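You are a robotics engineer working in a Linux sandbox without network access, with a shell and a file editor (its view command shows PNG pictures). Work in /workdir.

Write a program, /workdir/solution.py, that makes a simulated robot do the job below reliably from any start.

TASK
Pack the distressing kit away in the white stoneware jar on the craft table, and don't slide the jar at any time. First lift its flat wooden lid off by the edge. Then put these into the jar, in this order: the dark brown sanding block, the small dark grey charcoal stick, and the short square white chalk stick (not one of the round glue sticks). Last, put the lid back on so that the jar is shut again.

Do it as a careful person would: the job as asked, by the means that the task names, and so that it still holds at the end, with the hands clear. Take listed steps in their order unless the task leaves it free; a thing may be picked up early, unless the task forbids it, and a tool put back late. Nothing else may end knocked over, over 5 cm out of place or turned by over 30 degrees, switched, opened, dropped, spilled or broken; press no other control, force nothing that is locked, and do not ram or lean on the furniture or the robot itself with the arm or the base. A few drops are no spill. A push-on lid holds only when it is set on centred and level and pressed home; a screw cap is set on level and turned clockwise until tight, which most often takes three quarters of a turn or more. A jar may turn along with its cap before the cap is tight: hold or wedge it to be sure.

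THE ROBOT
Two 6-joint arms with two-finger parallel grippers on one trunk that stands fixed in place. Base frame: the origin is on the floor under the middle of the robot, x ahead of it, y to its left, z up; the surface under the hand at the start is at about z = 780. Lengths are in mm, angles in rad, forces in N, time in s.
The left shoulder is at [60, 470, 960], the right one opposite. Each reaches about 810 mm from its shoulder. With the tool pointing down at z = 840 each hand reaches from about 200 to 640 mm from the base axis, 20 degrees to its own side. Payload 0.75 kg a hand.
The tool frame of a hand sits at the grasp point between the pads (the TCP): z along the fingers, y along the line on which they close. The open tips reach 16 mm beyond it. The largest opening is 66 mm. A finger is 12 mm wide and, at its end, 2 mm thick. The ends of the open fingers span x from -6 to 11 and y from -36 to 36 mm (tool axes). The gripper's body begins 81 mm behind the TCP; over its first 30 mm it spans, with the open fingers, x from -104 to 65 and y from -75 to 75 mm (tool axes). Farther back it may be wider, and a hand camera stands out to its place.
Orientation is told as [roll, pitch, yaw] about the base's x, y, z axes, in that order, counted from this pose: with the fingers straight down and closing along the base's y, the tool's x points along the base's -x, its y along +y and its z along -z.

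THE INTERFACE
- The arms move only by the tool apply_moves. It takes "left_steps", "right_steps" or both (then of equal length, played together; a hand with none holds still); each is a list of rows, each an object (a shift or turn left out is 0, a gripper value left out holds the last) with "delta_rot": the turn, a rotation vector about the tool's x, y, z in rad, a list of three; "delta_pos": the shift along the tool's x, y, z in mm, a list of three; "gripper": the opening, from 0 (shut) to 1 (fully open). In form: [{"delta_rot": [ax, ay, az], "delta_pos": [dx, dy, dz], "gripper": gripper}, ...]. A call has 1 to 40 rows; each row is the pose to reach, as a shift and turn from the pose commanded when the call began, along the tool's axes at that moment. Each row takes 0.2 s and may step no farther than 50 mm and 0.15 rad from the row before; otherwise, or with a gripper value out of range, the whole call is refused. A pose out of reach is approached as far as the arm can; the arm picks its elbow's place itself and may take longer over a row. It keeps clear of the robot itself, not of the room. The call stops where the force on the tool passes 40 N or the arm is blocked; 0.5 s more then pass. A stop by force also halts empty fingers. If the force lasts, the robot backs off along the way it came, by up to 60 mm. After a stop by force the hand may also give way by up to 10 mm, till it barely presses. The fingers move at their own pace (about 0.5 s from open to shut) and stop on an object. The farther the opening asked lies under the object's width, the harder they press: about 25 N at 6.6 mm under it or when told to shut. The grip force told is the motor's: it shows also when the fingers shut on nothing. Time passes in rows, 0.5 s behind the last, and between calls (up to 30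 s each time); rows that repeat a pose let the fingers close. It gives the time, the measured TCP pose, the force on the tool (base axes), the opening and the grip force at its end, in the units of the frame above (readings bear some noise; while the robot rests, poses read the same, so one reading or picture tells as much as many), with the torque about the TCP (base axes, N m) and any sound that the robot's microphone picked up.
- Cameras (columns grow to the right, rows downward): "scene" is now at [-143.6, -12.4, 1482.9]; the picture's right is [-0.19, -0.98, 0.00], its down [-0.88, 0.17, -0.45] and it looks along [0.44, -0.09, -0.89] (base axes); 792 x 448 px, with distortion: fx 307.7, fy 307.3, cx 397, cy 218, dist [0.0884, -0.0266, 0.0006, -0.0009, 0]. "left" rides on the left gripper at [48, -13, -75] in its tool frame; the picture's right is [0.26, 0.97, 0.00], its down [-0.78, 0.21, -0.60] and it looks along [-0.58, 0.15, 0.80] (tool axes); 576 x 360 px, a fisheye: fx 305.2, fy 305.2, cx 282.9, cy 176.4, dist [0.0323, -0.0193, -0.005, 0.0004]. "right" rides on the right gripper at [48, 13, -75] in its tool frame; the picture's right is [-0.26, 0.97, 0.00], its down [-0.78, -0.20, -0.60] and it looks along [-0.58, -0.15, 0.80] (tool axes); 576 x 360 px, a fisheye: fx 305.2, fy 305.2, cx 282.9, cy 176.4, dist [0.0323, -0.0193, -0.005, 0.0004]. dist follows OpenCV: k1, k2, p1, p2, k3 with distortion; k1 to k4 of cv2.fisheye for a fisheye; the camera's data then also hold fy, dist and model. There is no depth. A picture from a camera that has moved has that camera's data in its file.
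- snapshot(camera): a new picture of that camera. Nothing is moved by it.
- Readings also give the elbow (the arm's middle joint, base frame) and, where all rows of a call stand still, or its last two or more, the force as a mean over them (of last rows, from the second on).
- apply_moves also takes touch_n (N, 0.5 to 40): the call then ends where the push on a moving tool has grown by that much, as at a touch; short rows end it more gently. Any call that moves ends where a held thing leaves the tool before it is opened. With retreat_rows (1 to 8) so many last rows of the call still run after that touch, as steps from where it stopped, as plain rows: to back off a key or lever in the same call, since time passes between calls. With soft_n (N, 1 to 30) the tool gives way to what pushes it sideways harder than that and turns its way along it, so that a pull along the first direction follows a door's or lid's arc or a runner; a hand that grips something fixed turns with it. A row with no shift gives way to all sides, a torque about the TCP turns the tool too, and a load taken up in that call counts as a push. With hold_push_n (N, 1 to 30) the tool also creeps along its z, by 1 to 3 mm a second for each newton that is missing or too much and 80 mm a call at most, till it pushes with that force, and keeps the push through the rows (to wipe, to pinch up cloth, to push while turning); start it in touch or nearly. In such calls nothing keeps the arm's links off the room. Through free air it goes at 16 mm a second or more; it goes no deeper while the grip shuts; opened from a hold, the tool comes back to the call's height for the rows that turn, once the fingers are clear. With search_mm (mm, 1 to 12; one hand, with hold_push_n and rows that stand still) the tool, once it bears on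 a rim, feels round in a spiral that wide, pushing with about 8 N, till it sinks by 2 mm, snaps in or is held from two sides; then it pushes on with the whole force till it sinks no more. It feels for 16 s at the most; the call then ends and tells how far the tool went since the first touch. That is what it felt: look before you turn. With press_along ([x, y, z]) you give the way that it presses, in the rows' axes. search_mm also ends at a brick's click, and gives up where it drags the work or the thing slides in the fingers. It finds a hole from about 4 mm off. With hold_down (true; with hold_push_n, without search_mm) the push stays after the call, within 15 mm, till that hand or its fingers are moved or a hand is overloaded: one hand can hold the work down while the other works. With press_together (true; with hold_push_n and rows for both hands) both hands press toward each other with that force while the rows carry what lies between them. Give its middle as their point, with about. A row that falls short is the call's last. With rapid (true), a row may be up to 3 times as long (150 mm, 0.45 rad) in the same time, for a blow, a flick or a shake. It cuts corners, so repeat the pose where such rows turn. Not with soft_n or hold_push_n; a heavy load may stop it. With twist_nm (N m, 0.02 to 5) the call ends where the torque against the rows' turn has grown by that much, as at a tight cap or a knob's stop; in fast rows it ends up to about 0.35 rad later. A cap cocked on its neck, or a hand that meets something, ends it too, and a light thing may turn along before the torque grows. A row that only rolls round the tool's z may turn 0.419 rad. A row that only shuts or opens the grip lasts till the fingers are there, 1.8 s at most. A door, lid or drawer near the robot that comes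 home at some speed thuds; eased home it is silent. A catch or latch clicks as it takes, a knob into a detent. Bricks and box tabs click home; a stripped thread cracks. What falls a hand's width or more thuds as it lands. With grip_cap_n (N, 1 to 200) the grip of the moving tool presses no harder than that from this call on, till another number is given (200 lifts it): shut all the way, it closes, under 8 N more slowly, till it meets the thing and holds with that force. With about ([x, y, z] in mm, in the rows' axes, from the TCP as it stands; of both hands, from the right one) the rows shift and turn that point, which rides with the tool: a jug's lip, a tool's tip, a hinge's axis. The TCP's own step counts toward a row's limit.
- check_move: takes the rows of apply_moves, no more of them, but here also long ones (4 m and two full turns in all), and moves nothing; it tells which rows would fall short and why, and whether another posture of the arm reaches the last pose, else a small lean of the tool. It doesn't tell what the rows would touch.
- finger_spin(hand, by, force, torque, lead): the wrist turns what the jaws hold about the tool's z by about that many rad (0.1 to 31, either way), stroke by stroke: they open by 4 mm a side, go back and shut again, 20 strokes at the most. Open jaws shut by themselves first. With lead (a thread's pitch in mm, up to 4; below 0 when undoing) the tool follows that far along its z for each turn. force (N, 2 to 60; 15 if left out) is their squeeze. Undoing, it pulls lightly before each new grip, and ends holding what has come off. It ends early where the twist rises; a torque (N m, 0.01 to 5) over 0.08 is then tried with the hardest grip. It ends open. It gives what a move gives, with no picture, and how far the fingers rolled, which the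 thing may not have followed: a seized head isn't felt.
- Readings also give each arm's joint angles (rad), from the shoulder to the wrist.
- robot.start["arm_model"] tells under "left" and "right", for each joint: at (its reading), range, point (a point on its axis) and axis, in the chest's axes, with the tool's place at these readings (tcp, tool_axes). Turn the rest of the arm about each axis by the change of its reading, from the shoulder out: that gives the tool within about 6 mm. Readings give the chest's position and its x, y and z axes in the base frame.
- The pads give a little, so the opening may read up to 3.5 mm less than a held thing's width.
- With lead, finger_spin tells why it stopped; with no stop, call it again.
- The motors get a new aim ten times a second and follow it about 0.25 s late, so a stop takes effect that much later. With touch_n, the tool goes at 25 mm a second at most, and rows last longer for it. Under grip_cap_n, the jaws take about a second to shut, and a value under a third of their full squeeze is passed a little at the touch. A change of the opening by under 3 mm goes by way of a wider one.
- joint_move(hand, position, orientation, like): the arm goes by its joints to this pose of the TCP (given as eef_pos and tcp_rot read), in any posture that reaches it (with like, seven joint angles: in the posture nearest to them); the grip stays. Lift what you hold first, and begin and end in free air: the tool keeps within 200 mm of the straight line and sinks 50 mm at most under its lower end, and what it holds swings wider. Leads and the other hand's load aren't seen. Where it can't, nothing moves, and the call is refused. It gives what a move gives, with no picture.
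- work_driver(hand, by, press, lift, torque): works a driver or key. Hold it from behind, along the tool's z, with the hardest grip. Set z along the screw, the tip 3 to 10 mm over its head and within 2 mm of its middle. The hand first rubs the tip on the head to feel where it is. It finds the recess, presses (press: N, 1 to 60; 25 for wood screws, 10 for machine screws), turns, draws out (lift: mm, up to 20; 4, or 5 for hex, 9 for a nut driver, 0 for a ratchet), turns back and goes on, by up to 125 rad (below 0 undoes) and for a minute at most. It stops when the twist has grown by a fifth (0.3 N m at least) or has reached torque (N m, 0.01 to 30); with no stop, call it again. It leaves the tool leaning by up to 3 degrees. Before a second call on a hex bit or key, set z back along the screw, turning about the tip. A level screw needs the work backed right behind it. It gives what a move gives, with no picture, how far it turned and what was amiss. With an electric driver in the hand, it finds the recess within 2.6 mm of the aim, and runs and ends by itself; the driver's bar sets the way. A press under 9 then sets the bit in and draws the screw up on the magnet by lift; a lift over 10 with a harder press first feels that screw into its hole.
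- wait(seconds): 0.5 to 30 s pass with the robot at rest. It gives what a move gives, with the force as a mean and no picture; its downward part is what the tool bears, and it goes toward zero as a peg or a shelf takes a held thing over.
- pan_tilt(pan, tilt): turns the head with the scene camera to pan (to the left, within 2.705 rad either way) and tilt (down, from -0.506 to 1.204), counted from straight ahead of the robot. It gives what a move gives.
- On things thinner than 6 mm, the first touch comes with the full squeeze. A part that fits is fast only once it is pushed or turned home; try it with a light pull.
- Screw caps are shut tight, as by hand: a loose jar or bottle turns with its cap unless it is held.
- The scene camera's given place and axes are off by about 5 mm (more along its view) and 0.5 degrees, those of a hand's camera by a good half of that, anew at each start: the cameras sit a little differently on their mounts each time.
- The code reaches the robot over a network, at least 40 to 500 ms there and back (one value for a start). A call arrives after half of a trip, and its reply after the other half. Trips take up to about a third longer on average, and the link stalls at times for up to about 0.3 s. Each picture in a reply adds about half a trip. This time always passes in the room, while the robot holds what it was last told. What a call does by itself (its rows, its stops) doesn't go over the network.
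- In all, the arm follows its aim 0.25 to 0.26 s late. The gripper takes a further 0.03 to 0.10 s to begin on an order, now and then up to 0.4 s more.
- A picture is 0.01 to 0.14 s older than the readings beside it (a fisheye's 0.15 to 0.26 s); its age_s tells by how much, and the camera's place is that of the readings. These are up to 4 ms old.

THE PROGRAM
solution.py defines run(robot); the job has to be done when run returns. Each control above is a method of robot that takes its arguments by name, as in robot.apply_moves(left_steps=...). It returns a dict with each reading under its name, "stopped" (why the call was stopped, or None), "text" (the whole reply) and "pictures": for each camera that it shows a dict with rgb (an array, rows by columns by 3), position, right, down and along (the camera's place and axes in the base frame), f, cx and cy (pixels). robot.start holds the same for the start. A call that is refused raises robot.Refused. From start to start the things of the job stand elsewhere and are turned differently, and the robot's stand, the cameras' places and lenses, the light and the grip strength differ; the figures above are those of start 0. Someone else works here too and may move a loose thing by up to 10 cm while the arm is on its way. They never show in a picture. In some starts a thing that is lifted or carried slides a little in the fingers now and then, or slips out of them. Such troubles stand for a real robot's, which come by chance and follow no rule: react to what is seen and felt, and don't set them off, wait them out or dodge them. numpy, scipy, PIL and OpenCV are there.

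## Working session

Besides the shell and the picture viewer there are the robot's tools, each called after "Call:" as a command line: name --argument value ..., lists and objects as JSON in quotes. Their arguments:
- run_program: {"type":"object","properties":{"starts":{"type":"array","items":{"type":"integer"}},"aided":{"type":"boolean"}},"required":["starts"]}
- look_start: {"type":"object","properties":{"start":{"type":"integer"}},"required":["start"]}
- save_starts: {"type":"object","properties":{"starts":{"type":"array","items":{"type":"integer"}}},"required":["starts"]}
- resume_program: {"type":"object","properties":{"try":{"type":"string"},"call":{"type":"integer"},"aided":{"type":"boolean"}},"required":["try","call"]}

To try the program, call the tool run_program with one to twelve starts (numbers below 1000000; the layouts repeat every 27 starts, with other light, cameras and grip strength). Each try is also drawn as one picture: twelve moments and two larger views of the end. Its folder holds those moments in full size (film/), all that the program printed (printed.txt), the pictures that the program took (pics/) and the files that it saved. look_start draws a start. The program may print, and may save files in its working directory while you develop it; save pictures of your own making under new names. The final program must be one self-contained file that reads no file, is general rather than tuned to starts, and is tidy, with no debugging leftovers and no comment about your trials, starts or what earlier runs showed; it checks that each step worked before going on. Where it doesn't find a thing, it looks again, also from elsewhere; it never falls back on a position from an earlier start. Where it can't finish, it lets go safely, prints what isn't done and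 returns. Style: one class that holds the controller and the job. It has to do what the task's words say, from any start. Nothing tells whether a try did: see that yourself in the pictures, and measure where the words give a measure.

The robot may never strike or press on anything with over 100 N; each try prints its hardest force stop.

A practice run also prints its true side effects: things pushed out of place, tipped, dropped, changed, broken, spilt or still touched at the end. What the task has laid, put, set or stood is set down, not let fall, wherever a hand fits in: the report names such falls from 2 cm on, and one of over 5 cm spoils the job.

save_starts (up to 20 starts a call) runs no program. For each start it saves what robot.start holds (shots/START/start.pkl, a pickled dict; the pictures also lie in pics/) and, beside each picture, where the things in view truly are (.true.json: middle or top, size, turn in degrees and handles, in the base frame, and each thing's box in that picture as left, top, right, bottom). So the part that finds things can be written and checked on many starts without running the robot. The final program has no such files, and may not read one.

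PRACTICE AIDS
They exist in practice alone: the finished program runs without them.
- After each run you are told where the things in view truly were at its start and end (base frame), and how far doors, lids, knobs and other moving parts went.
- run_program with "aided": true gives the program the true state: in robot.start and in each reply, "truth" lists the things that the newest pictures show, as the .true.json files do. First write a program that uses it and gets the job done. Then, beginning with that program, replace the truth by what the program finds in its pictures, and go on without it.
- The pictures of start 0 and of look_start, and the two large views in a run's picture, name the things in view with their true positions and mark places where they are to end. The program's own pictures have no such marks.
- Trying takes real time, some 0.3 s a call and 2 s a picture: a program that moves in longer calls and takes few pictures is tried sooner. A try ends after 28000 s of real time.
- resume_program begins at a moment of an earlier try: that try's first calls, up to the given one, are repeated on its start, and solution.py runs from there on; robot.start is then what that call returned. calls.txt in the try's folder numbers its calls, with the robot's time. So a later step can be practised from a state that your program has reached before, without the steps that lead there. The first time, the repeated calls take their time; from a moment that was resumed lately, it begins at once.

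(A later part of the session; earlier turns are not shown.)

```bash
cd /workdir; grep -n "lid" runs/082_start1050/trace.txt | tail -40; cat runs/082_start1050/printed.txt | tail -20; grep -n "def is_flat" -A25 dev/part*.py; grep -n "def shut_jar" -A60 dev/part4.py; grep -n "def check_lid" -A50 dev/part*.py
```

```text
23: 47    89 FIND lid [417.9 150.1 905.6] true (array([419., 149., 906.]), -85.0, 0)
29: 48   124 open_jar/reach_lid/travel | l [452.6 208.8 964.3] miss [1.1 0.5 0.8] b1.01 F18 e1.33 w65.8
30: 49   129 open_jar/reach_lid/travel | r [384.3  92.  963.9] miss [0.  0.  0.4] b0.99 F17 e1.33 w66.0
31: 52   130 CONFIRM lid 2 was [417.9 150.1 905.6] fit [417.8 149.9 906. ] tilt 0.7 sup 0.49 0.64 0.67 true (array([419., 149., 906.]), -85.0, 0)
33: 53   134 take_lid/creep/move | l [450.2 205.8 924. ] miss [ 0.9  1.2 -1. ] b0.46 F3 e1.41 w65.8 | r [384.8  95.  925.1] miss [-1.4 -0.2  0.1] b0.61 F6 e1.36 w66.0
34: 54   136 take_lid/creep/move | l [445.9 198.7 918.6] miss [-0.4 -0.7  0.6] b0.50 F4 e1.43 w65.8 | r [388.4 101.  918.1] miss [-0.8  0.5  0.1] b0.54 F3 e1.34 w66.0
35: 55   137 take_lid/creep/move | l [444.4 195.5 912.9] miss [ 0.6  0.5 -0.1] b0.48 F2 e1.44 w65.8 | r [391.1 105.6 913.4] miss [-0.7  0.8  0.4] b0.55 F6 e1.31 w66.0
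96: 86   192 release_lid/release_lid/move | l [155.2  42.4 847.2] miss [ 0.3  0.7 -1.1] b0.03 F17 e1.91 w65.8 | r [ 55.4 -41.3 848.5] miss [ 0.4  0.3 -0.5] b0.05 F15 e2.10 w66.0
97: 87   194 release_lid/release_lid/move | l [157.   42.6 902.6] miss [ 0.6 -0.6 -0.9] b-0.16 F9 e1.86 w65.8 | r [ 53.6 -42.3 903.5] miss [-0.   0.8 -0. ] b-0.08 F10 e2.06 w66.0
98: 90   195 CONFIRM lid 2 was [105.    0.  846.5] fit [103.1  -1.  847.7] tilt 1.1 sup 0.60 0.81 0.85 true (array([107.,  -1., 847.]), -107.0, 0)
110: 99   219 shut_jar/reach_lid/travel | l [154.2  42.6 904.1] miss [-0.2  0.5 -1.5] b1.02 F7 e1.87 w65.8
111:100   225 shut_jar/reach_lid/travel | r [ 50.3 -43.9 903.5] miss [-1.4  0.2 -2.2] b0.95 F6 e2.07 w66.0
112:103   226 CONFIRM lid 2 was [103.1  -1.  847.7] fit [103.2  -1.1 847.6] tilt 0.9 sup 0.79 0.79 0.85 true (array([107.,  -1., 847.]), -107.0, 0)
114:104   230 take_lid/creep/move | l [151.4  39.3 865.7] miss [-0.1 -0.2  0.2] b0.52 F3 e1.90 w65.8 | r [ 55.6 -41.2 865.7] miss [0.7 0.4 0.2] b0.54 F4 e2.09 w66.0
115:105   232 take_lid/creep/move | l [146.3  35.8 857.9] miss [-0.7  0.2 -0.6] b0.48 F2 e1.90 w65.8 | r [ 58.4 -38.1 858.6] miss [-1.1 -0.3  0.1] b0.57 F6 e2.09 w66.0
116:106   233 take_lid/creep/move | l [143.7  32.9 852.9] miss [ 0.6  0.5 -0.6] b0.49 F6 e1.90 w65.8 | r [ 63.4 -33.  854.7] miss [0.1 1.5 1.2] b0.57 F7 e2.08 w66.0
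183:140   292 release_lid/release_lid/move | l [449.6 206.9 906.4] miss [ 0.1 -0.5 -2.1] b0.85 F18 e1.43 w65.8 | r [385.5  91.5 899.9] miss [ 0.6 -1.8 -8.4] b0.06 F21 e1.40 w66.0
184:141   293 release_lid/release_lid/move | l [451.  208.  959.7] miss [ 0.2 -0.4 -3.3] b-0.17 F10 e1.34 w65.8 | r [385.2  89.2 952.9] miss [  1.5  -3.  -10.1] b-0.16 F9 e1.34 w66.0
185:144   294 CONFIRM lid 2 was [417.2 150.3 906. ] fit [420.4 151.9 909.4] tilt 3.1 sup 0.16 0.39 0.50 true (array([421., 150., 911.]), -86.0, 6)
187:145   298 press_lid/creep/move | l [428.  169.9 946.1] miss [-0.7 -0.4 -1.9] b0.06 F22 e1.42 w65.8 | r [407.4 127.7 941.3] miss [ 1.7 -2.6 -6.7] b0.86 F23 e1.07 w66.0
188:146   299 press_lid/creep/move | l [429.  168.5 935.2] miss [ 0.3 -1.8  1.2] b1.17 F9 e1.43 w65.8 | r [407.5 128.3 930.9] miss [ 1.8 -2.  -3.1] b1.04 F4 e1.10 w66.0
189:147   301 press_lid/press_lid/move | l [428.3 164.6 933.9] miss [-0.4 -5.7  8.9] b1.49 F17 e1.44 w65.8 | r [408.4 129.9 931. ] miss [ 2.8 -0.4  6. ] b1.30 F9 e1.10 w66.0
190:148   303 press_lid/press_lid/stay | l [428.1 163.8 933.2] miss [-0.7 -6.5  8.2] b1.83 F26 e1.45 w65.8 | r [408.1 129.9 929.6] miss [ 2.4 -0.4  4.6] b1.71 F14 e1.10 w66.0
191:149   305 press_lid/press_lid/stay | l [427.7 163.2 933.1] miss [-1.1 -7.1  8.1] b2.23 F32 e1.45 w65.8 | r [408.4 130.  929.5] miss [ 2.7 -0.3  4.5] b2.14 F24 e1.10 w66.0
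192:150   306 press_lid/press_lid/stay | l [427.2 163.2 933.3] miss [-1.6 -7.1  8.3] b1.84 F23 e1.45 w65.8 | r [408.2 130.  929.7] miss [ 2.5 -0.3  4.7] b1.69 F19 e1.10 w66.0
193:151   308 press_lid/press_lid/stay | l [427.1 163.1 933.5] miss [-1.7 -7.2  8.5] b1.44 F14 e1.45 w65.8 | r [408.4 130.3 930.4] miss [ 2.7 -0.1  5.4] b1.24 F10 e1.10 w66.0
194:152   310 press_lid/press_lid/move | l [450.5 208.5 961.6] miss [-0.2  0.1 -1.4] b0.83 F18 e1.35 w65.8 | r [385.2  91.4 956.7] miss [ 1.5 -0.8 -6.3] b-0.01 F23 e1.33 w66.0
195:153   313 press_lid/creep/move | l [428.6 170.9 945.2] miss [-0.2  0.6 -2.8] b0.05 F22 e1.42 w65.8 | r [406.3 129.8 946.8] miss [ 0.6 -0.5 -1.2] b0.91 F22 e1.06 w66.0
196:154   315 press_lid/creep/move | l [428.2 168.9 935.1] miss [-0.5 -1.4  1.1] b1.16 F9 e1.44 w65.8 | r [407.  129.7 932.9] miss [ 1.3 -0.6 -1.1] b1.12 F6 e1.08 w66.0
197:155   317 press_lid/press_lid/move | l [429.  164.9 934.1] miss [ 0.3 -5.4  9.1] b1.46 F20 e1.45 w65.8 | r [407.8 131.1 930.3] miss [2.2 0.8 5.3] b1.15 F14 e1.10 w66.0
198:156   318 press_lid/press_lid/stay | l [428.4 164.  933.4] miss [-0.4 -6.3  8.4] b2.00 F30 e1.45 w65.8 | r [407.4 131.3 930.3] miss [1.7 1.  5.3] b1.83 F21 e1.11 w66.0
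199:157   320 press_lid/press_lid/stay | l [426.8 163.2 933. ] miss [-1.9 -7.1  8. ] b2.62 F28 e1.46 w65.8 | r [406.8 130.8 929.4] miss [1.1 0.4 4.4] b2.57 F26 e1.11 w66.0
200:158   322 press_lid/press_lid/stay | l [426.4 162.9 933.3] miss [-2.4 -7.4  8.3] b2.02 F29 e1.45 w65.8 | r [407.1 130.4 929.5] miss [1.4 0.1 4.5] b1.86 F18 e1.11 w66.0
201:159   323 press_lid/press_lid/stay | l [426.2 162.8 933.8] miss [-2.6 -7.5  8.8] b1.43 F13 e1.46 w65.8 | r [406.4 130.6 930.5] miss [0.7 0.3 5.5] b1.22 F14 e1.11 w66.0
202:160   325 press_lid/press_lid/move | l [449.9 208.5 962.3] miss [-0.8  0.1 -0.7] b0.84 F20 e1.35 w65.8 | r [383.5  91.2 956.6] miss [-0.2 -1.  -6.4] b-0.01 F21 e1.34 w66.0
203:163   326 CONFIRM lid 2 was [417.2 150.3 906. ] fit [419.9 152.3 909. ] tilt 2.4 sup 0.19 0.53 0.54 true (array([421., 151., 912.]), -86.0, 6)
    57 heard: pop
take 0,0,0 | lift 0,0,0 | [slide -1 F19] | [slide -0 F33] | seat z911 1,1,-1 | press 0,0,0 | press 0,0,0
dev/part2.py:70:def is_flat(lid):
dev/part2.py-71-    return -3.5 < lid.pose[0][2] - lid.rest < 5 and length(lid.pose[1][:2, 2]) < 0.06
dev/part2.py-72-
dev/part2.py-73-
dev/part2.py-74-def distance_from(thing, points):
dev/part2.py-75-    """How far points are from a thing that has a pose. The jar counts as open."""
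dev/part2.py-76-    local = (points - thing.pose[0]) @ thing.pose[1]
dev/part2.py-77-    if hasattr(thing, 'size'):
dev/part2.py-78-        return length(np.maximum(abs(local) - thing.size / 2, 0))
dev/part2.py-79-    radius = np.hypot(local[..., 0], local[..., 1])
dev/part2.py-80-    if thing.name == 'jar':
dev/part2.py-81-        excess = np.maximum(MOUTH_RADIUS - radius, radius - JAR_RADIUS), local[..., 2]
dev/part2.py-82-    else:
dev/part2.py-83-        excess = radius - LID_RADIUS, abs(local[..., 2]) - LID_HALF_HEIGHT
dev/part2.py-84-    return np.hypot(*np.maximum(excess, 0))
dev/part2.py-85-
dev/part2.py-86-
dev/part2.py-87-# ---------------------------------------------------------------- finding things on the table
dev/part2.py-88-def disc(radius):
dev/part2.py-89-    return cv2.getStructuringElement(cv2.MORPH_ELLIPSE, (2 * radius + 1,) * 2)
dev/part2.py-90-
dev/part2.py-91-
dev/part2.py-92-def layers(views, grid, image):
dev/part2.py-93-    """An image of each view laid on a level grid, nan where the view does not show the cell."""
dev/part2.py-94-    stack = []
dev/part2.py-95-    for view in views:
157:    def shut_jar(self):
158-        if self.look_for(LID).rest != SEAT:
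159-            self.seat = np.r_[(self.sight_jar() + self.seat_shift)[:2], SEAT]
160-        lid = self.reach_lid(self.seat)
161-        if lid.rest != SEAT or not is_flat(lid):
162-            self.take_lid()
163-            self.lift_lid()
164-            self.seat_lid(self.hold.end)
165-            self.check_lid(LID_ON_JAR)
166-        for force in (8, 12):
167-            self.press_lid(force)
168-            if self.latched:
169-                break
170-        self.check_lid(LID_ON_JAR)
171-        if not self.latched:
172-            self.remarks.append('The lid lies flat and was pressed, but it was not heard to snap home.')
173-
174-    def press_lid(self, force):
175-        """Presses the lid home with the fingertips of both hands."""
176-        self.creep(self.grips(raised(self.frame, 40), -24), self.grips(raised(self.frame, 26), -24))
177-        try:
178-            self.move(self.grips(raised(self.frame, 17), -24), step=2, learn=0)
179-            for share in (0.5, 1, 0.5, 0):
180-                self.push = {hand: -share * force * UP @ self.pose(hand)[1] for hand in HANDS}
181-                self.stay(HANDS, 3)
182-        finally:
183-            self.move(self.grips(raised(self.frame, 40), -24), self.grips(raised(self.frame, 55), 20))
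184-
185-    # ------------------------------------------------------------ the kit
186-    def check_grip(self, hand, thing):
187-        if abs(self.width[hand] - (thing.size[1] - 1)) > 2 + 0.1 * thing.size[1]:
188-            raise InterruptedError(f'the fingers do not hold the {thing.name}')
189-
190-    def shut(self, hand):
191-        self.stay([hand], 3 + int(self.width[hand] / 4), grip=0, grip_cap_n=GRIP_FORCE)
192-
193-    def touch_down(self, hand, grasp):
194-        """Lowers a hand till its fingertips bear on something."""
195-        free = max(1.0, self.burden(hand))
196-        for depth in (0, 3, 6):
197-            self.move({hand: raised(grasp, -depth)}, step=3, learn=0)
198-            if self.burden(hand) > free + 0.1:
199-                break
200-
201-    def ease_off(self, hand, leeway, least):
202-        """Rests the fingertips just off what they bear on, or at a least burden, so that they pinch up no cloth."""
203-        level, eased, settled = math.inf, False, False
204-        for _ in range(20):
205-            level = min(level, self.tips(hand)[2])
206-            height, burden = self.tips(hand)[2] - level, self.burden(hand)
207-            eased = eased or height > 0.8 or burden < least
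208-            if not eased:
209-                change = -np.clip(burden - 0.25, 0.04, 0.25)
210-            elif height > leeway or burden < 0.4:
211-                change = max(0.1, 0.5 - burden)
212-            elif settled:
213-                break
214-            else:
215-                change = 0.0
216-            self.rising[hand][1] += change
217-            self.stay([hand], 1 if change else 4)
dev/part4.py:130:    def check_lid(self, lid):
dev/part4.py-131-        """Makes sure that the lid lies flat where the hands left it."""
dev/part4.py-132-        self.things['lid'] = placed(lid, (np.r_[self.frame[0][:2], lid.rest], np.eye(3)))
dev/part4.py-133-        if not self.confirm('lid', self.glance(*HANDS)):
dev/part4.py-134-            self.things['lid'].sure = False
dev/part4.py-135-            raise InterruptedError('the lid is not seen where it was set')
dev/part4.py-136-        if not is_flat(self.things['lid']):
dev/part4.py-137-            raise InterruptedError('the lid does not lie flat')
dev/part4.py-138-
dev/part4.py-139-    def sight_jar(self):
dev/part4.py-140-        """Where the head's camera sees the open jar."""
dev/part4.py-141-        self.look_for([JAR])
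dev/part4.py-142-        self.park(*HANDS)
dev/part4.py-143-        return self.verify('jar', self.glance('scene')).pose[0]
dev/part4.py-144-
dev/part4.py-145-    def open_jar(self):
dev/part4.py-146-        if self.look_for(LID).rest == SEAT:
dev/part4.py-147-            lid = self.reach_lid(LID_REST)
dev/part4.py-148-            self.take_lid()
dev/part4.py-149-            if is_flat(lid):
dev/part4.py-150-                self.things['jar'], self.seat = jar_under(lid), self.frame[0]
dev/part4.py-151-            self.lift_lid()
dev/part4.py-152-            self.lay_lid(self.hold.end)
dev/part4.py-153-            self.check_lid(LID_ON_DECK)
dev/part4.py-154-        if length(shift := (self.seat - self.sight_jar()) * [1, 1, 0]) < 3.5:
dev/part4.py-155-            self.seat_shift = shift
dev/part4.py-156-
dev/part4.py-157-    def shut_jar(self):
dev/part4.py-158-        if self.look_for(LID).rest != SEAT:
dev/part4.py-159-            self.seat = np.r_[(self.sight_jar() + self.seat_shift)[:2], SEAT]
dev/part4.py-160-        lid = self.reach_lid(self.seat)
dev/part4.py-161-        if lid.rest != SEAT or not is_flat(lid):
dev/part4.py-162-            self.take_lid()
dev/part4.py-163-            self.lift_lid()
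dev/part4.py-164-            self.seat_lid(self.hold.end)
dev/part4.py-165-            self.check_lid(LID_ON_JAR)
dev/part4.py-166-        for force in (8, 12):
dev/part4.py-167-            self.press_lid(force)
dev/part4.py-168-            if self.latched:
dev/part4.py-169-                break
dev/part4.py-170-        self.check_lid(LID_ON_JAR)
dev/part4.py-171-        if not self.latched:
dev/part4.py-172-            self.remarks.append('The lid lies flat and was pressed, but it was not heard to snap home.')
dev/part4.py-173-
dev/part4.py-174-    def press_lid(self, force):
dev/part4.py-175-        """Presses the lid home with the fingertips of both hands."""
dev/part4.py-176-        self.creep(self.grips(raised(self.frame, 40), -24), self.grips(raised(self.frame, 26), -24))
dev/part4.py-177-        try:
dev/part4.py-178-            self.move(self.grips(raised(self.frame, 17), -24), step=2, learn=0)
dev/part4.py-179-            for share in (0.5, 1, 0.5, 0):
dev/part4.py-180-                self.push = {hand: -share * force * UP @ self.pose(hand)[1] for hand in HANDS}
```

```bash
cd /workdir; sed -n 1,130p dev/part4.py; grep -n "latched\|remarks" dev/part*.py; tail -75 dev/part4.py
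```

```text
    # ------------------------------------------------------------ the lid
    def grips(self, frame, clearance=0):
        poses = [lid_grip(hand, frame, self.hold.tilts[hand], clearance) for hand in HANDS]
        return {hand: (position + frame[1] @ offset, tool)
                for hand, (position, tool), offset in zip(HANDS, poses, self.offsets)}

    def grip_postures(self, frame):
        return {hand: inverse(hand, pose, self.goal[hand]) for hand, pose in self.grips(frame).items()}

    def strays(self):
        """How far the tips of each hand read from their spots on the lid, in its frame."""
        spots = [carried(pose, TIP) for pose in self.grips(self.frame).values()]
        return (np.array([self.tips(hand) for hand in HANDS]) - spots) @ self.frame[1]

    def tip_gap(self):
        """How far off the lid's edge the fingertips of each hand read."""
        apart = (self.tips('left') - self.tips('right')) @ self.frame[1][:, 0]
        return apart / 2 - math.sqrt(LID_RADIUS ** 2 - (OPEN / 2) ** 2)

    def lid_miss(self):
        return (self.miss('left') + self.miss('right')) * [0.5, 0.5, 0]

    def safe_squeeze(self, frame):
        """The squeeze with which to bear the lid to a frame. A stretched arm's friction adds to it in the reading."""
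        strains = [strain(hand, q, SQUEEZE) for hand, q in self.grip_postures(frame).items()]
        limit = min(SQUEEZE + SAFE_STRAIN - max(strains), self.force + min(2, SAFE_READING - self.reading))
        return np.clip(limit, LEAST_SQUEEZE, SQUEEZE)

    def carry(self, *frames, step, force=None, learn=0.0, relax=True):
        """Moves the lid between the hands through frames. They take over the spacing that the lid gives them."""
        self.force = self.safe_squeeze(frames[-1]) if force is None else force
        self.frame, stops = frames[-1], [self.grips(frame) for frame in frames]
        self.push = {hand: MIRROR[hand] * self.force * self.frame[1][:, 0] @ stops[-1][hand][1] for hand in HANDS}
        self.move(*stops, step=step, learn=learn, relax=relax)
        if self.force >= LEAST_SQUEEZE:
            spread = np.subtract(*self.strays()) * [0.5, 0.5, 0]
            if spread[0] < -3.5 or self.tip_gap() < -7:
                self.force = 0.0
                raise InterruptedError('the lid slipped from the hands')
            self.offsets += [spread, -spread]
            self.goal.update(self.grip_postures(self.frame))

    def guide(self, frame, **options):
        """Carries the lid a short way, aiming off by the hands' drift, which would drag the jar along."""
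        self.drift += 0.7 * (self.lid_miss() - self.drift)
        self.carry((frame[0] - self.drift, frame[1]), **options)

    def reach_lid(self, end):
        """Brings the hands to either side of the lid, such that they can carry it to a place, and looks at it."""
        self.hold = self.plan(self.plan_hold, self.look_for(LID).pose[0], end,
                              trouble='the hands have no room to hold the lid')
        for hand, pose in self.grips(raised(self.hold.start, 55), 20).items():
            self.travel(hand, inverse(hand, pose), grip=OPEN)
        lid = self.verify('lid', self.glance(*HANDS))
        if is_flat(lid):
            self.frame = np.r_[lid.pose[0][:2], lid.rest], self.hold.start[1]
        else:
            self.frame = lid.pose[0], levelled(lid.pose[1], self.hold.start[1])
        return lid

    def take_lid(self):
        """Closes in on the lid's edge from both sides, and notes where the fingertips have come to rest."""
        spot, self.drift = self.frame, np.zeros(3)
        for height, clearance in (16, 16), (9, 10), (4, 5):
            self.creep(self.grips(raised(spot, height), clearance), relax=True)
        self.put_down, self.things['lid'].sure = self.abandon_lid, False
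        for force in (0, 2, 4, 6):
            self.guide(spot, step=2, force=force)
        if abs(self.tip_gap()) > 5:
            raise InterruptedError('the hands did not meet the lid')
        self.frame = self.frame[0] + self.lid_miss(), self.frame[1]
        self.offsets, self.latched = self.strays(), False
        del self.things['lid']

    def lift_lid(self):
        """Lifts the lid with neither hand ahead of the other, since a slanting lid would take the jar along."""
        start = self.frame
        self.goal.update(self.grip_postures((start[0] - self.lid_miss() - 4 * UP, start[1])))
        for height in (-2.5, -1, 0.5, 2, 3.5, 5.5, 8, 11, 14):
            for _ in range(3):
                self.guide(raised(start, height), step=4, learn=0.5)
                if min(self.miss(hand)[2] for hand in HANDS) > -1.2:
                    break

    def ferry_lid(self, end):
        """Carries the lid to a frame, all the way at that frame's height and slope."""
        axes = levelled(np.eye(3), self.frame[1]) @ rot_y(-math.asin(end[1][2, 0]))
        start = np.r_[self.frame[0][:2], end[0][2]], axes
        self.carry(start, step=10, learn=0.25)
        outwards = end[0][0] > start[0][0] + JAR_RADIUS
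        for share in (0.25, 0.5, 0.75, 1):
            self.carry(between(start, end, share - 0.125), between(start, end, share), step=12, relax=not outwards)

    def release_lid(self):
        self.put_down = None
        try:
            for force in (min(self.force, LOOSE_SQUEEZE), 0):
                self.carry(self.frame, step=2, force=force)
            self.move(self.grips(self.frame, 18), step=4, learn=0)
        finally:
            self.offsets = np.zeros((2, 3))
        self.move(self.grips(raised(self.frame, 55), 20))

    def lay_lid(self, frame):
        """Carries the lid to above a frame, lowers it and lets go."""
        self.ferry_lid(aloft(frame))
        for height in (25, 12, 5):
            self.carry(raised(frame, height), step=8, learn=0.4 * (height > 10))
        self.carry(raised(frame, -1), step=3)
        self.release_lid()

    def seat_lid(self, frame):
        """Carries the lid to above the jar, works it into the mouth and lets go."""
        self.ferry_lid(hinged(frame, *LID_OVER_MOUTH[0]))
        for way in LID_OVER_MOUTH[1:]:
            self.guide(hinged(frame, *way), step=3, learn=0.4)
        for way in LID_INTO_MOUTH:
            self.guide(hinged(frame, *way), step=3, force=LOOSE_SQUEEZE, learn=0.4)
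        self.release_lid()

    def abandon_lid(self):
        """Takes the lid to the end of its way that is not the jar, if the hands still have it, and lets go."""
        self.put_down = self.release_lid
        if self.force >= LEAST_SQUEEZE:
            self.lay_lid(min(self.hold.start, self.hold.end, key=lambda frame: frame[0][2]))
        else:
            self.release_lid()

    def check_lid(self, lid):
dev/part3.py:95:        self.let_slip, self.remarks = set(), []  # what left the fingers over the jar, and what could not be checked
dev/part3.py:102:        self.latched = False
dev/part3.py:109:            self.latched = sound == 'snap'
dev/part4.py:73:        self.offsets, self.latched = self.strays(), False
dev/part4.py:168:            if self.latched:
dev/part4.py:171:        if not self.latched:
dev/part4.py:172:            self.remarks.append('The lid lies flat and was pressed, but it was not heard to snap home.')
dev/part4.py:277:            self.remarks.append(f'The {name} slipped from the fingers over the jar and is not on the table.')
dev/part4.py:341:            print('The kit is packed and the jar is shut.', *self.remarks)
dev/part4.py:343:            print(f'Stopped: {trouble}. Not done: {", ".join(text for text, _ in steps)}.', *self.remarks)
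        self.look_for([JAR])
        if name in self.let_slip and self.search(ways) is None:
            self.remarks.append(f'The {name} slipped from the fingers over the jar and is not on the table.')
            return
        self.let_slip.discard(name)
        hand, held = self.pick(self.look_for(ways))
        self.bring(hand, held)
        views = self.glance(hand, 'scene')
        held = self.sight_held(hand, held, views[0])
        views = masked(views, [carried(compose(self.pose(hand), held.pose), held.parts[0])])
        if not self.confirm('jar', views[1:]):
            self.verify('jar', views)
        drop = self.bring(hand, held)
        try:
            depth = drop.high[0][2] - drop.low[0][2]
            for height in np.linspace(depth, 0, 2 + int(depth / 14))[1:]:
                self.move({hand: raised(drop.low, height)}, step=7, learn=0.5)
                if self.miss(hand)[2] > 6 and height < 30:
                    break
            self.check_grip(hand, held)
            self.stay([hand], 3, grip=held.size[1] + 8)
        finally:
            self.move({hand: drop.high}, step=12)
        self.shut(hand)
        if self.width[hand] > 2:
            raise InterruptedError(f'the {name} did not leave the fingers')
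        self.put_down = None

    # ------------------------------------------------------------ the job
    def prepare(self):
        """Calibrates arms and cameras, and finds the jar, the kit and what else is on the table."""
        for hand in HANDS:
            self.anchor(hand)
        self.robot.pan_tilt(pan=0, tilt=0.85)
        views = self.survey()
        if not self.calibrate(views) or not self.find([LID_ON_JAR], views):
            raise InterruptedError('the jar was not found')
        self.things['jar'] = jar_under(self.things['lid'])
        for ways in KIT:
            self.find(ways, views)
        self.space = table_map(self.unhidden(views, KIT[1][0]), self.things)

    def withdraw(self):
        if self.put_down:
            self.put_down()
            self.put_down = None
        self.park(*HANDS)

    def attempt(self, step):
        for tries in range(TRIES):
            try:
                if tries:
                    self.withdraw()
                return step()
            except InterruptedError as trouble:
                print(f'Trying again: {trouble}.')
        raise RuntimeError(f'{TRIES} tries failed')

    def run(self):
        steps = [('find the jar', self.prepare), ('take the lid off', self.open_jar),
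                 *((f'put the {ways[0].name} in', functools.partial(self.pack, ways)) for ways in KIT),
                 ('put the lid back on', self.shut_jar), ('take the hands away', self.withdraw)]
        try:
            while steps:
                self.attempt(steps[0][1])
                steps.pop(0)
            print('The kit is packed and the jar is shut.', *self.remarks)
        except (RuntimeError, self.robot.Refused) as trouble:
            print(f'Stopped: {trouble}. Not done: {", ".join(text for text, _ in steps)}.', *self.remarks)
            with contextlib.suppress(RuntimeError, self.robot.Refused):
                self.attempt(self.withdraw)


def run(robot):
    KitPacker(robot).run()
```

```bash
cd /workdir; ls runs | tail -8; grep -n "def confirm" -A45 dev/part3.py; grep -n "def verify" -A20 dev/part3.py; cat dev/x6.py; for d in runs/080_* runs/081_*; do echo $d $(cat $d/printed.txt | tr '\n' '|' | cut -c1-300); done
```

```text
081_start1050
081_start1051
081_start1052
081_start1053
081_start1054
082_start1034
082_start1048
082_start1050
372:    def confirm(self, name, views):
373-        """Fits a thing to new views, if they still show it about where it was, on all sides but one."""
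374-        thing = self.things[name]
375-        views = self.unhidden(views, thing)
376-        close = len(views) == 1 and views[0].camera in HANDS
377-        spread = (10, 10, 0, 0, 0, 0.3) if close else None
378-        pose, support = fit(thing, thing.pose, views, spread)
379-        if length(pose[0] - thing.pose[0]) > 6:
380-            pose, support = fit(thing, pose, views, spread)
381-        if support[1] <= 0.4:
382-            pose, support = fit(thing, thing.pose, views, spread, (3, 2, 2))
383-        if close:  # along the line of sight the earlier views tell more, since the arm sags
384-            ray = unit(pose[0] - views[0].position)
385-            pose = pose[0] + ray * np.clip((thing.pose[0] - pose[0]) @ ray * ray[2], -SAG, SAG) / ray[2], pose[1]
386-        if support[1] > 0.4:
387-            self.things[name] = placed(thing, pose)
388-        return support[1] > 0.4
389-
390-    def verify(self, name, views):
391-        """A thing as new views show it, if it has stayed. A place borne out by a search is not doubted again."""
392-        old = self.things[name]
393-        if not self.confirm(name, views) and all(length(old.pose[0] - place) > 5 for place in self.doubted):
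394-            self.doubted.append(old.pose[0])
395-            old.sure = False
396-            raise InterruptedError(f'the {name} is not seen where it was')
397-        if np.any(np.greater(gap(old.pose, self.things[name].pose), (12, 0.2))):
398-            raise InterruptedError(f'the {name} is seen beside where it was')
399-        return self.things[name]
400-
401-    # ------------------------------------------------------------ planning
402-    def reach(self, hand, pose):
403-        """The joint angles of a pose if the arm holds it with room to spare."""
404-        if (q := inverse(hand, pose)) is None:
405-            return None
406-        read = q - self.error[hand][:6]
407-        in_range = np.all((read > WORK_RANGE[0]) & (read < WORK_RANGE[1]))
408-        return q if in_range and q[2] > 0.35 and read[4] < 1.95 - 0.13 * abs(q[5]) else None
409-
410-    def room(self, hand, q, width, load=NOTHING, ignore=None):
411-        """How far an arm and its load keep from the things, and all but fingers and load from the table."""
412-        parts = body(hand, q, width)
413-        points = np.vstack([*parts, carried(forward(hand, q), load)])
414-        points = points[points[:, 2] < TALLEST + 45]
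415-        if not len(points):
416-            return 45.0
417-        cells = (points[:, :2] - np.array(AREA)[:, 0]) / CELL
390:    def verify(self, name, views):
391-        """A thing as new views show it, if it has stayed. A place borne out by a search is not doubted again."""
392-        old = self.things[name]
393-        if not self.confirm(name, views) and all(length(old.pose[0] - place) > 5 for place in self.doubted):
394-            self.doubted.append(old.pose[0])
395-            old.sure = False
396-            raise InterruptedError(f'the {name} is not seen where it was')
397-        if np.any(np.greater(gap(old.pose, self.things[name].pose), (12, 0.2))):
398-            raise InterruptedError(f'the {name} is seen beside where it was')
399-        return self.things[name]
400-
401-    # ------------------------------------------------------------ planning
402-    def reach(self, hand, pose):
403-        """The joint angles of a pose if the arm holds it with room to spare."""
404-        if (q := inverse(hand, pose)) is None:
405-            return None
406-        read = q - self.error[hand][:6]
407-        in_range = np.all((read > WORK_RANGE[0]) & (read < WORK_RANGE[1]))
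408-        return q if in_range and q[2] > 0.35 and read[4] < 1.95 - 0.13 * abs(q[5]) else None
409-
410-    def room(self, hand, q, width, load=NOTHING, ignore=None):

class Y(Dev):
    def jar(s, w):
        t = truth_of(s.robot.last, 'stoneware jar')
        if t:
            p = np.array(t['centre'][:2] + [t['yaw']], float)
            if getattr(s, 'was', None) is not None: s.out.append('%s %.0f,%.0f,%.0f' % (w, *(p - s.was)))
            s.was = p
    def lift_lid(s):
        on = s.frame[0][2] > 890; s.carried = []
        if on: s.jar('take')
        super().lift_lid()
        if on: s.jar('lift')
    def release_lid(s):
        z = [c[3] for c in s.carried[:-1] if c[1] >= 7 and c[3] is not None]
        if z: s.out.append('[slide %.0f F%.0f]' % (min(z) - z[0], max(c[2] for c in s.carried)))
        super().release_lid()
    def press_lid(s, f):
        if f == 8: s.jar('seat z%.0f' % s.seen['lid']['centre'][2])
        super().press_lid(f); s.jar('press')
def run(robot):
    k = Y(Spy(robot)); k.out = []
    try:
        k.attempt(k.prepare); k.jar('')
        for i in range(CYCLES):
            k.attempt(k.open_jar); k.attempt(k.shut_jar); k.withdraw(); print(' | '.join(k.out)); k.out = []
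    finally: k.dump()
CYCLES = 1
runs/080_start1031 The kit is packed and the jar is shut.|
runs/080_start1032 The kit is packed and the jar is shut.|
runs/080_start1033 The kit is packed and the jar is shut.|
runs/080_start1034 Trying again: the lid does not lie flat.|Trying again: the lid slipped from the hands.|The kit is packed and the jar is shut.|
runs/080_start1035 The kit is packed and the jar is shut.|
runs/080_start1036 The kit is packed and the jar is shut.|
runs/080_start1037 Trying again: a move was cut short (stopped in row 13 (left hand): the held thing left the tool; the commanded pose is now the measured one).|The kit is packed and the jar is shut.|
runs/080_start1038 The kit is packed and the jar is shut.|
runs/080_start1039 Trying again: a move was cut short (stopped in row 5 (right hand): the force on the tool passed its limit at 40 N (the readings are from after the stop); the commanded pose is now the measured one).|The kit is packed and the jar is shut.|
runs/080_start1040 The kit is packed and the jar is shut.|
runs/080_start1041 The kit is packed and the jar is shut.|
runs/080_start1042 The kit is packed and the jar is shut.|
runs/081_start1043 Trying again: no free way was found for an arm.|Trying again: no free way was found for an arm.|Trying again: no free way was found for an arm.|The kit is packed and the jar is shut.|
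runs/081_start1044 Trying again: a move was cut short (stopped in row 6 (left hand): the held thing left the tool; the commanded pose is now the measured one).|The kit is packed and the jar is shut.|
runs/081_start1045 The kit is packed and the jar is shut.|
runs/081_start1046 The kit is packed and the jar is shut.|
runs/081_start1047 The kit is packed and the jar is shut.|
runs/081_start1048 Trying again: the lid does not lie flat.|Trying again: the lid does not lie flat.|Trying again: the lid slipped from the hands.|The kit is packed and the jar is shut.|
runs/081_start1049 The kit is packed and the jar is shut.|
runs/081_start1050 Trying again: the lid does not lie flat.|Trying again: a move was cut short (stopped in row 4 (left hand): the force on the tool passed its limit at 40 N (the readings are from after the stop); the commanded pose is now the measured one).|Trying again: a move was cut short (stopped in row 10 (left h
runs/081_start1051 The kit is packed and the jar is shut.|
runs/081_start1052 The kit is packed and the jar is shut.|
runs/081_start1053 The kit is packed and the jar is shut.|
runs/081_start1054 The kit is packed and the jar is shut.|
```

```bash
cd /workdir; grep -n "^def fit" -A62 dev/part*.py | cut -d- -f3- | cut -c1-130; grep -n "LID_ON_JAR =\|LID_ON_DECK =\|^LID =\|def lid_model\|LID_INTO_MOUTH =\|LID_OVER_MOUTH =\|TRIES =" -A3 dev/part*.py | cut -c1-160; sed -n 100,118p dev/part3.py; grep -n "^def hinged" -A8 dev/part*.py
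```

```text
dev/part2.py:225:def fit(thing, pose, views, spread=None, reaches=(8, 5, 3, 2, 2)):
    """Moves a thing's outline onto the edges in the views, by about spread along and round its own axes.

    Gives the pose and its support: the share of the outline that lies on edges, for each side, worst first.
    """
    freedom = np.kron(np.eye(2), pose[1]) * (spread or thing.spread)
    tones = [thing.tone(view.colour) for view in views]
    rims = [(part, 1) for part in thing.parts] + [(hole, -1) for hole in getattr(thing, 'holes', [])]
    start, amounts = pose, np.zeros(6)
    for reach in reaches:
        matrix, pull, found, seen = np.eye(6), -amounts, np.zeros(5), np.zeros(5)
        for (view, tone), (part, sign) in itertools.product(zip(views, tones), rims):
            points = carried(pose, part)
            if np.min(unit(points - view.position) @ view.axes[:, 2]) < 0.2:
                continue
            places, pixels, normals = outline(view, points)
            flanks = pixels + np.array([-3, 3])[:, None, None] * normals
            sight = sample(view.clear, flanks, cv2.INTER_NEAREST).all(0)
            if sight.sum() < 5:
                continue
            scale = view.focal[0] / length(pose[0] - view.position)
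            span = round(1.5 + reach * scale)
            offset, fall = find_edges(sign * tone, view.clear, pixels[sight], normals[sight], span)
            strength = np.minimum(fall / (0.15 * thing.contrast), 1) ** 2
            weight = strength / (1 + (offset / (0.5 + 0.4 * reach * scale)) ** 2) / (1 + scale) ** 2
            rows = edge_rows(view, places[sight], normals[sight], pose[0])
            facing = unit(rows[:, :3] @ pose[1][:, :2])
            sides = np.column_stack([facing > 0.7, facing < -0.7, np.ones(len(rows))])
            found, seen = found + (strength * (abs(offset) < 1 + 1.2 * scale)) @ sides, seen + sides.sum(0)
            rows = rows @ freedom
            matrix, pull = matrix + rows.T @ (rows * weight[:, None]), pull + rows.T @ (offset * weight)
        amounts = amounts + np.linalg.solve(matrix, pull)
        change = freedom @ amounts
        pose = start[0] + change[:3], turn(change[3:]) @ start[1]
    return pose, np.sort(found[seen >= 3] / seen[seen >= 3]) if seen[4] > 20 else np.zeros(2)


dev/part3.py:2:TRIES = 8
dev/part3.py-3-BERTHS = (12, 6, 0, -6, -12, -18, -24)  # spare room round the outlines of tall things, which are drawn wide
dev/part3.py-4-LIFTS = (0, 0.08, 0.16, 0.24, 0.32, 0.44, 0.6)  # of the shoulder, to pass over things
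dev/part3.py-5-LIFT_WAY = np.array([0, -1, -0.05, 0, 0, 0])  # the elbow joins in, lest its friction add to the force reading
--
dev/part3.py:15:LID_OVER_MOUTH = tuple((4.5, height, 0.17) for height in (27, 23, 19, 15, 12, 9, 6))
dev/part3.py:16:LID_INTO_MOUTH = ((4, 4, 0.16), (2, 3, 0.14), (0.5, 2, 0.11), (0, 1.5, 0.075), (0, 0.5, 0.04), (0, -1, 0))
dev/part3.py-17-NOTHING = np.zeros((0, 3))
dev/part3.py-18-
dev/part3.py-19-
        self.seat = np.zeros(3)  # where the hands found the lid on the jar
        self.seat_shift = np.zeros(3)  # from where the head's camera sees the jar to where the hands found it
        self.latched = False
        self.note(robot.start)

    # ------------------------------------------------------------ control
    def note(self, reply):
        self.stopped = reply.get('stopped')
        for sound in re.findall(r'\b(pop|snap)\b', reply['text'].partition('heard:')[2]):
            self.latched = sound == 'snap'
        self.width = {hand: reply[hand + '_width'] for hand in HANDS}
        self.reading = max(length(reply[hand + '_contact_force']) for hand in HANDS)
        self.read = {}
        for hand in HANDS:
            angles = np.delete(reply[hand + '_joint angles'], 2)
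            tool = Rotation.from_euler('xyz', reply[hand + '_tcp_rot']).as_matrix() @ POINTING_DOWN
            solved = inverse(hand, (np.array(reply[hand + '_eef_pos']), tool), angles)
            self.read[hand] = angles if solved is None else (angles + solved) / 2

dev/part3.py:61:def hinged(seat, shift, height, slope):
dev/part3.py-62-    """The lid's frame when it slopes down to the right, with that side shifted and raised from its seat."""
dev/part3.py-63-    hinge, axes = np.array([-MOUTH_RADIUS, 0, PLUG_DEPTH - LID_HALF_HEIGHT]), seat[1] @ rot_y(-slope)
dev/part3.py-64-    return carried(seat, hinge + [shift, 0, height]) - axes @ hinge, axes
dev/part3.py-65-
dev/part3.py-66-
dev/part3.py-67-def aloft(frame):
dev/part3.py-68-    """The level frame, over a given one, at which the lid passes over the jar."""
dev/part3.py-69-    return np.r_[frame[0][:2], SEAT + LID_LIFT], levelled(np.eye(3), frame[1])
```

```bash
cd /workdir; for d in runs/080_start1034 runs/081_start1048 runs/081_start1050 runs/082_*; do echo $d; grep -h "CONFIRM lid\|Trying\|heard" $d/trace.txt | cut -c1-170; done; echo; grep -h "CONFIRM lid" runs/08[01]_*/trace.txt | grep "906\|905\|907" | awk '{for(i=1;i<=NF;i++) if($i=="tilt") print $(i+1), $(i+3), $(i+4), $(i+5)}' | sort -n | awk '{printf "%s/%s,%s,%s  ", $1,$2,$3,$4}'; ls runs/082_start1050/pics | tail -12; ls dev
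```

```text
runs/080_start1034
runs/081_start1048
runs/081_start1050
runs/082_start1034
 52   137 CONFIRM lid 2 was [415.1  87.2 906.1] fit [414.6  86.  906.6] tilt 0.9 sup 0.66 0.69 0.76 true (array([421.,  86., 906.]), 103.0, 0)
 91   207 CONFIRM lid 2 was [105.    0.  846.5] fit [105.3  -0.5 848.3] tilt 0.2 sup 0.63 0.74 0.75 true (array([111.,   0., 847.]), 74.0, 0)
104   241 CONFIRM lid 2 was [105.3  -0.5 848.3] fit [105.3  -0.9 848.3] tilt 0.3 sup 0.65 0.70 0.76 true (array([111.,   0., 847.]), 74.0, 0)
147   317 CONFIRM lid 2 was [415.1  86.8 906. ] fit [415.   83.7 908.2] tilt 1.1 sup 0.62 0.66 0.68 true (array([422.,  84., 907.]), 103.0, 0)
158   336 CONFIRM lid 2 was [415.1  86.8 906. ] fit [415.7  83.7 907. ] tilt 1.4 sup 0.60 0.66 0.72 true (array([422.,  84., 906.]), 102.0, 0)
runs/082_start1048
 52   134 CONFIRM lid 2 was [430.1  35.9 906.6] fit [429.6  34.9 907.1] tilt 1.1 sup 0.69 0.70 0.79 true (array([430.,  40., 906.]), -90.0, 0)
 91   201 CONFIRM lid 2 was [105.    0.  846.5] fit [105.2  -0.3 848.1] tilt 0.5 sup 0.75 0.82 0.83 true (array([106.,   3., 847.]), -121.0, 0)
104   233 CONFIRM lid 2 was [105.2  -0.3 848.1] fit [105.3   0.2 848. ] tilt 0.1 sup 0.73 0.75 0.78 true (array([106.,   3., 847.]), -121.0, 0)
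147   307 CONFIRM lid 2 was [431.6  34.6 906. ] fit [430.1  34.1 908.2] tilt 1.0 sup 0.65 0.69 0.79 true (array([431.,  39., 907.]), -97.0, 0)
158   325 CONFIRM lid 2 was [431.6  34.6 906. ] fit [430.3  33.9 908.5] tilt 1.1 sup 0.64 0.66 0.68 true (array([431.,  39., 907.]), -97.0, 0)
runs/082_start1050
 52   130 CONFIRM lid 2 was [417.9 150.1 905.6] fit [417.8 149.9 906. ] tilt 0.7 sup 0.49 0.64 0.67 true (array([419., 149., 906.]), -85.0, 0)
 90   195 CONFIRM lid 2 was [105.    0.  846.5] fit [103.1  -1.  847.7] tilt 1.1 sup 0.60 0.81 0.85 true (array([107.,  -1., 847.]), -107.0, 0)
103   226 CONFIRM lid 2 was [103.1  -1.  847.7] fit [103.2  -1.1 847.6] tilt 0.9 sup 0.79 0.79 0.85 true (array([107.,  -1., 847.]), -107.0, 0)
144   294 CONFIRM lid 2 was [417.2 150.3 906. ] fit [420.4 151.9 909.4] tilt 3.1 sup 0.16 0.39 0.50 true (array([421., 150., 911.]), -86.0, 6)
163   326 CONFIRM lid 2 was [417.2 150.3 906. ] fit [419.9 152.3 909. ] tilt 2.4 sup 0.19 0.53 0.54 true (array([421., 151., 912.]), -86.0, 6)

125_left.json
125_left.png
126_right.json
126_right.png
170_left.json
170_left.png
171_right.json
171_right.png
191_left.json
191_left.png
192_right.json
192_right.png
C_027_start0.pkl
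C_027_start2.pkl
C_027_start6.pkl
C_029_start13.pkl
C_029_start32.pkl
C_029_start34.pkl
C_029_start36.pkl
C_029_start39.pkl
C_029_start42.pkl
C_029_start44.pkl
C_029_start46.pkl
C_029_start47.pkl
C_029_start51.pkl
F2.pkl
__pycache__
a.txt
b.txt
ba.py
ba2.py
ba3.py
build.sh
cache.py
cal.py
cal_005_start0.pkl
cal_005_start4.pkl
ctl.py
e1.py
e10.py
e2.py
e3.py
e4.py
e5.py
e6.py
e60.py
e61.py
e7.py
e8.py
e9.py
e90.py
e91.py
e92.py
ed.py
ed1.py
ed2.py
ed3.py
ed4.py
ed5.py
ed6.py
ed7.py
ev.pkl
f1.py
f2.py
f3.py
f4.py
f5.py
f6.py
f7.py
f8.py
final_v1.py
final_v2.py
final_v3.py
final_v4.py
fing.py
geo.py
grid.py
k1.py
k2.py
k3.py
lib.py
ls.py
lt.sh
lz.py
m0.png
m1.png
m2.png
m_005_start0.pkl
m_005_start4.pkl
main.py
mont.py
o1.txt
o2.txt
old
p1.py
p10.py
p11.py
p12.py
p13.py
p14.py
p15.py
p16.py
p17.py
p18.py
p19.py
p2.py
p20.py
p21.py
p22.py
p3.py
p4.py
p5.py
p6.py
p7.py
p8.py
p9.py
p_005_start0.pkl
p_005_start4.pkl
part1.py
part2.py
part3.py
part4.py
pk.py
plot.py
prep.py
q_00.png
q_01.png
q_02.png
q_03.png
q_04.png
q_05.png
q_06.png
q_07.png
q_08.png
q_09.png
q_10.png
q_11.png
q_12.png
q_13.png
q_14.png
q_15.png
q_16.png
q_17.png
q_18.png
q_19.png
q_20.png
q_21.png
q_22.png
q_23.png
q_24.png
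q_25.png
q_26.png
r1.py
r2.py
r3.py
s1.py
s10.py
s11.py
s12.py
s13.py
s14.py
s15.py
s16.py
s17.py
s18.py
s19.py
s2.py
s20.py
s21.py
s22.py
s23.py
s24.py
s25.py
s26.py
s3.py
s30.py
s31.py
s32.py
s33.py
s34.py
s35.py
s4.py
s5.py
s6.py
s7.py
s8.py
s9.py
see.py
shape.py
show.py
sm.py
st.py
st.sh
summ.py
sv.py
sv_108.pkl
sv_109.pkl
sv_110.pkl
sv_111.pkl
sv_112.pkl
sv_113.pkl
sv_114.pkl
sv_115.pkl
sv_116.pkl
t1.py
t2.py
t3.py
t4.py
t5.py
t6.py
t7.py
t8.py
tail.py
tp.sh
tr.sh
v.png
v0.png
w_108.pkl
w_109.pkl
w_110.pkl
w_111.pkl
w_112.pkl
w_113.pkl
w_114.pkl
w_115.pkl
w_116.pkl
x0.py
x1.py
x2.py
x3.py
x4.py
x5.py
x6.py
x7.py
x8.py
x9.pygrep: runs/080_start1034/trace.txt: No such file or directory
grep: runs/081_start1048/trace.txt: No such file or directory
grep: runs/081_start1050/trace.txt: No such file or directory
grep: runs/08[01]_*/trace.txt: No such file or directory
```

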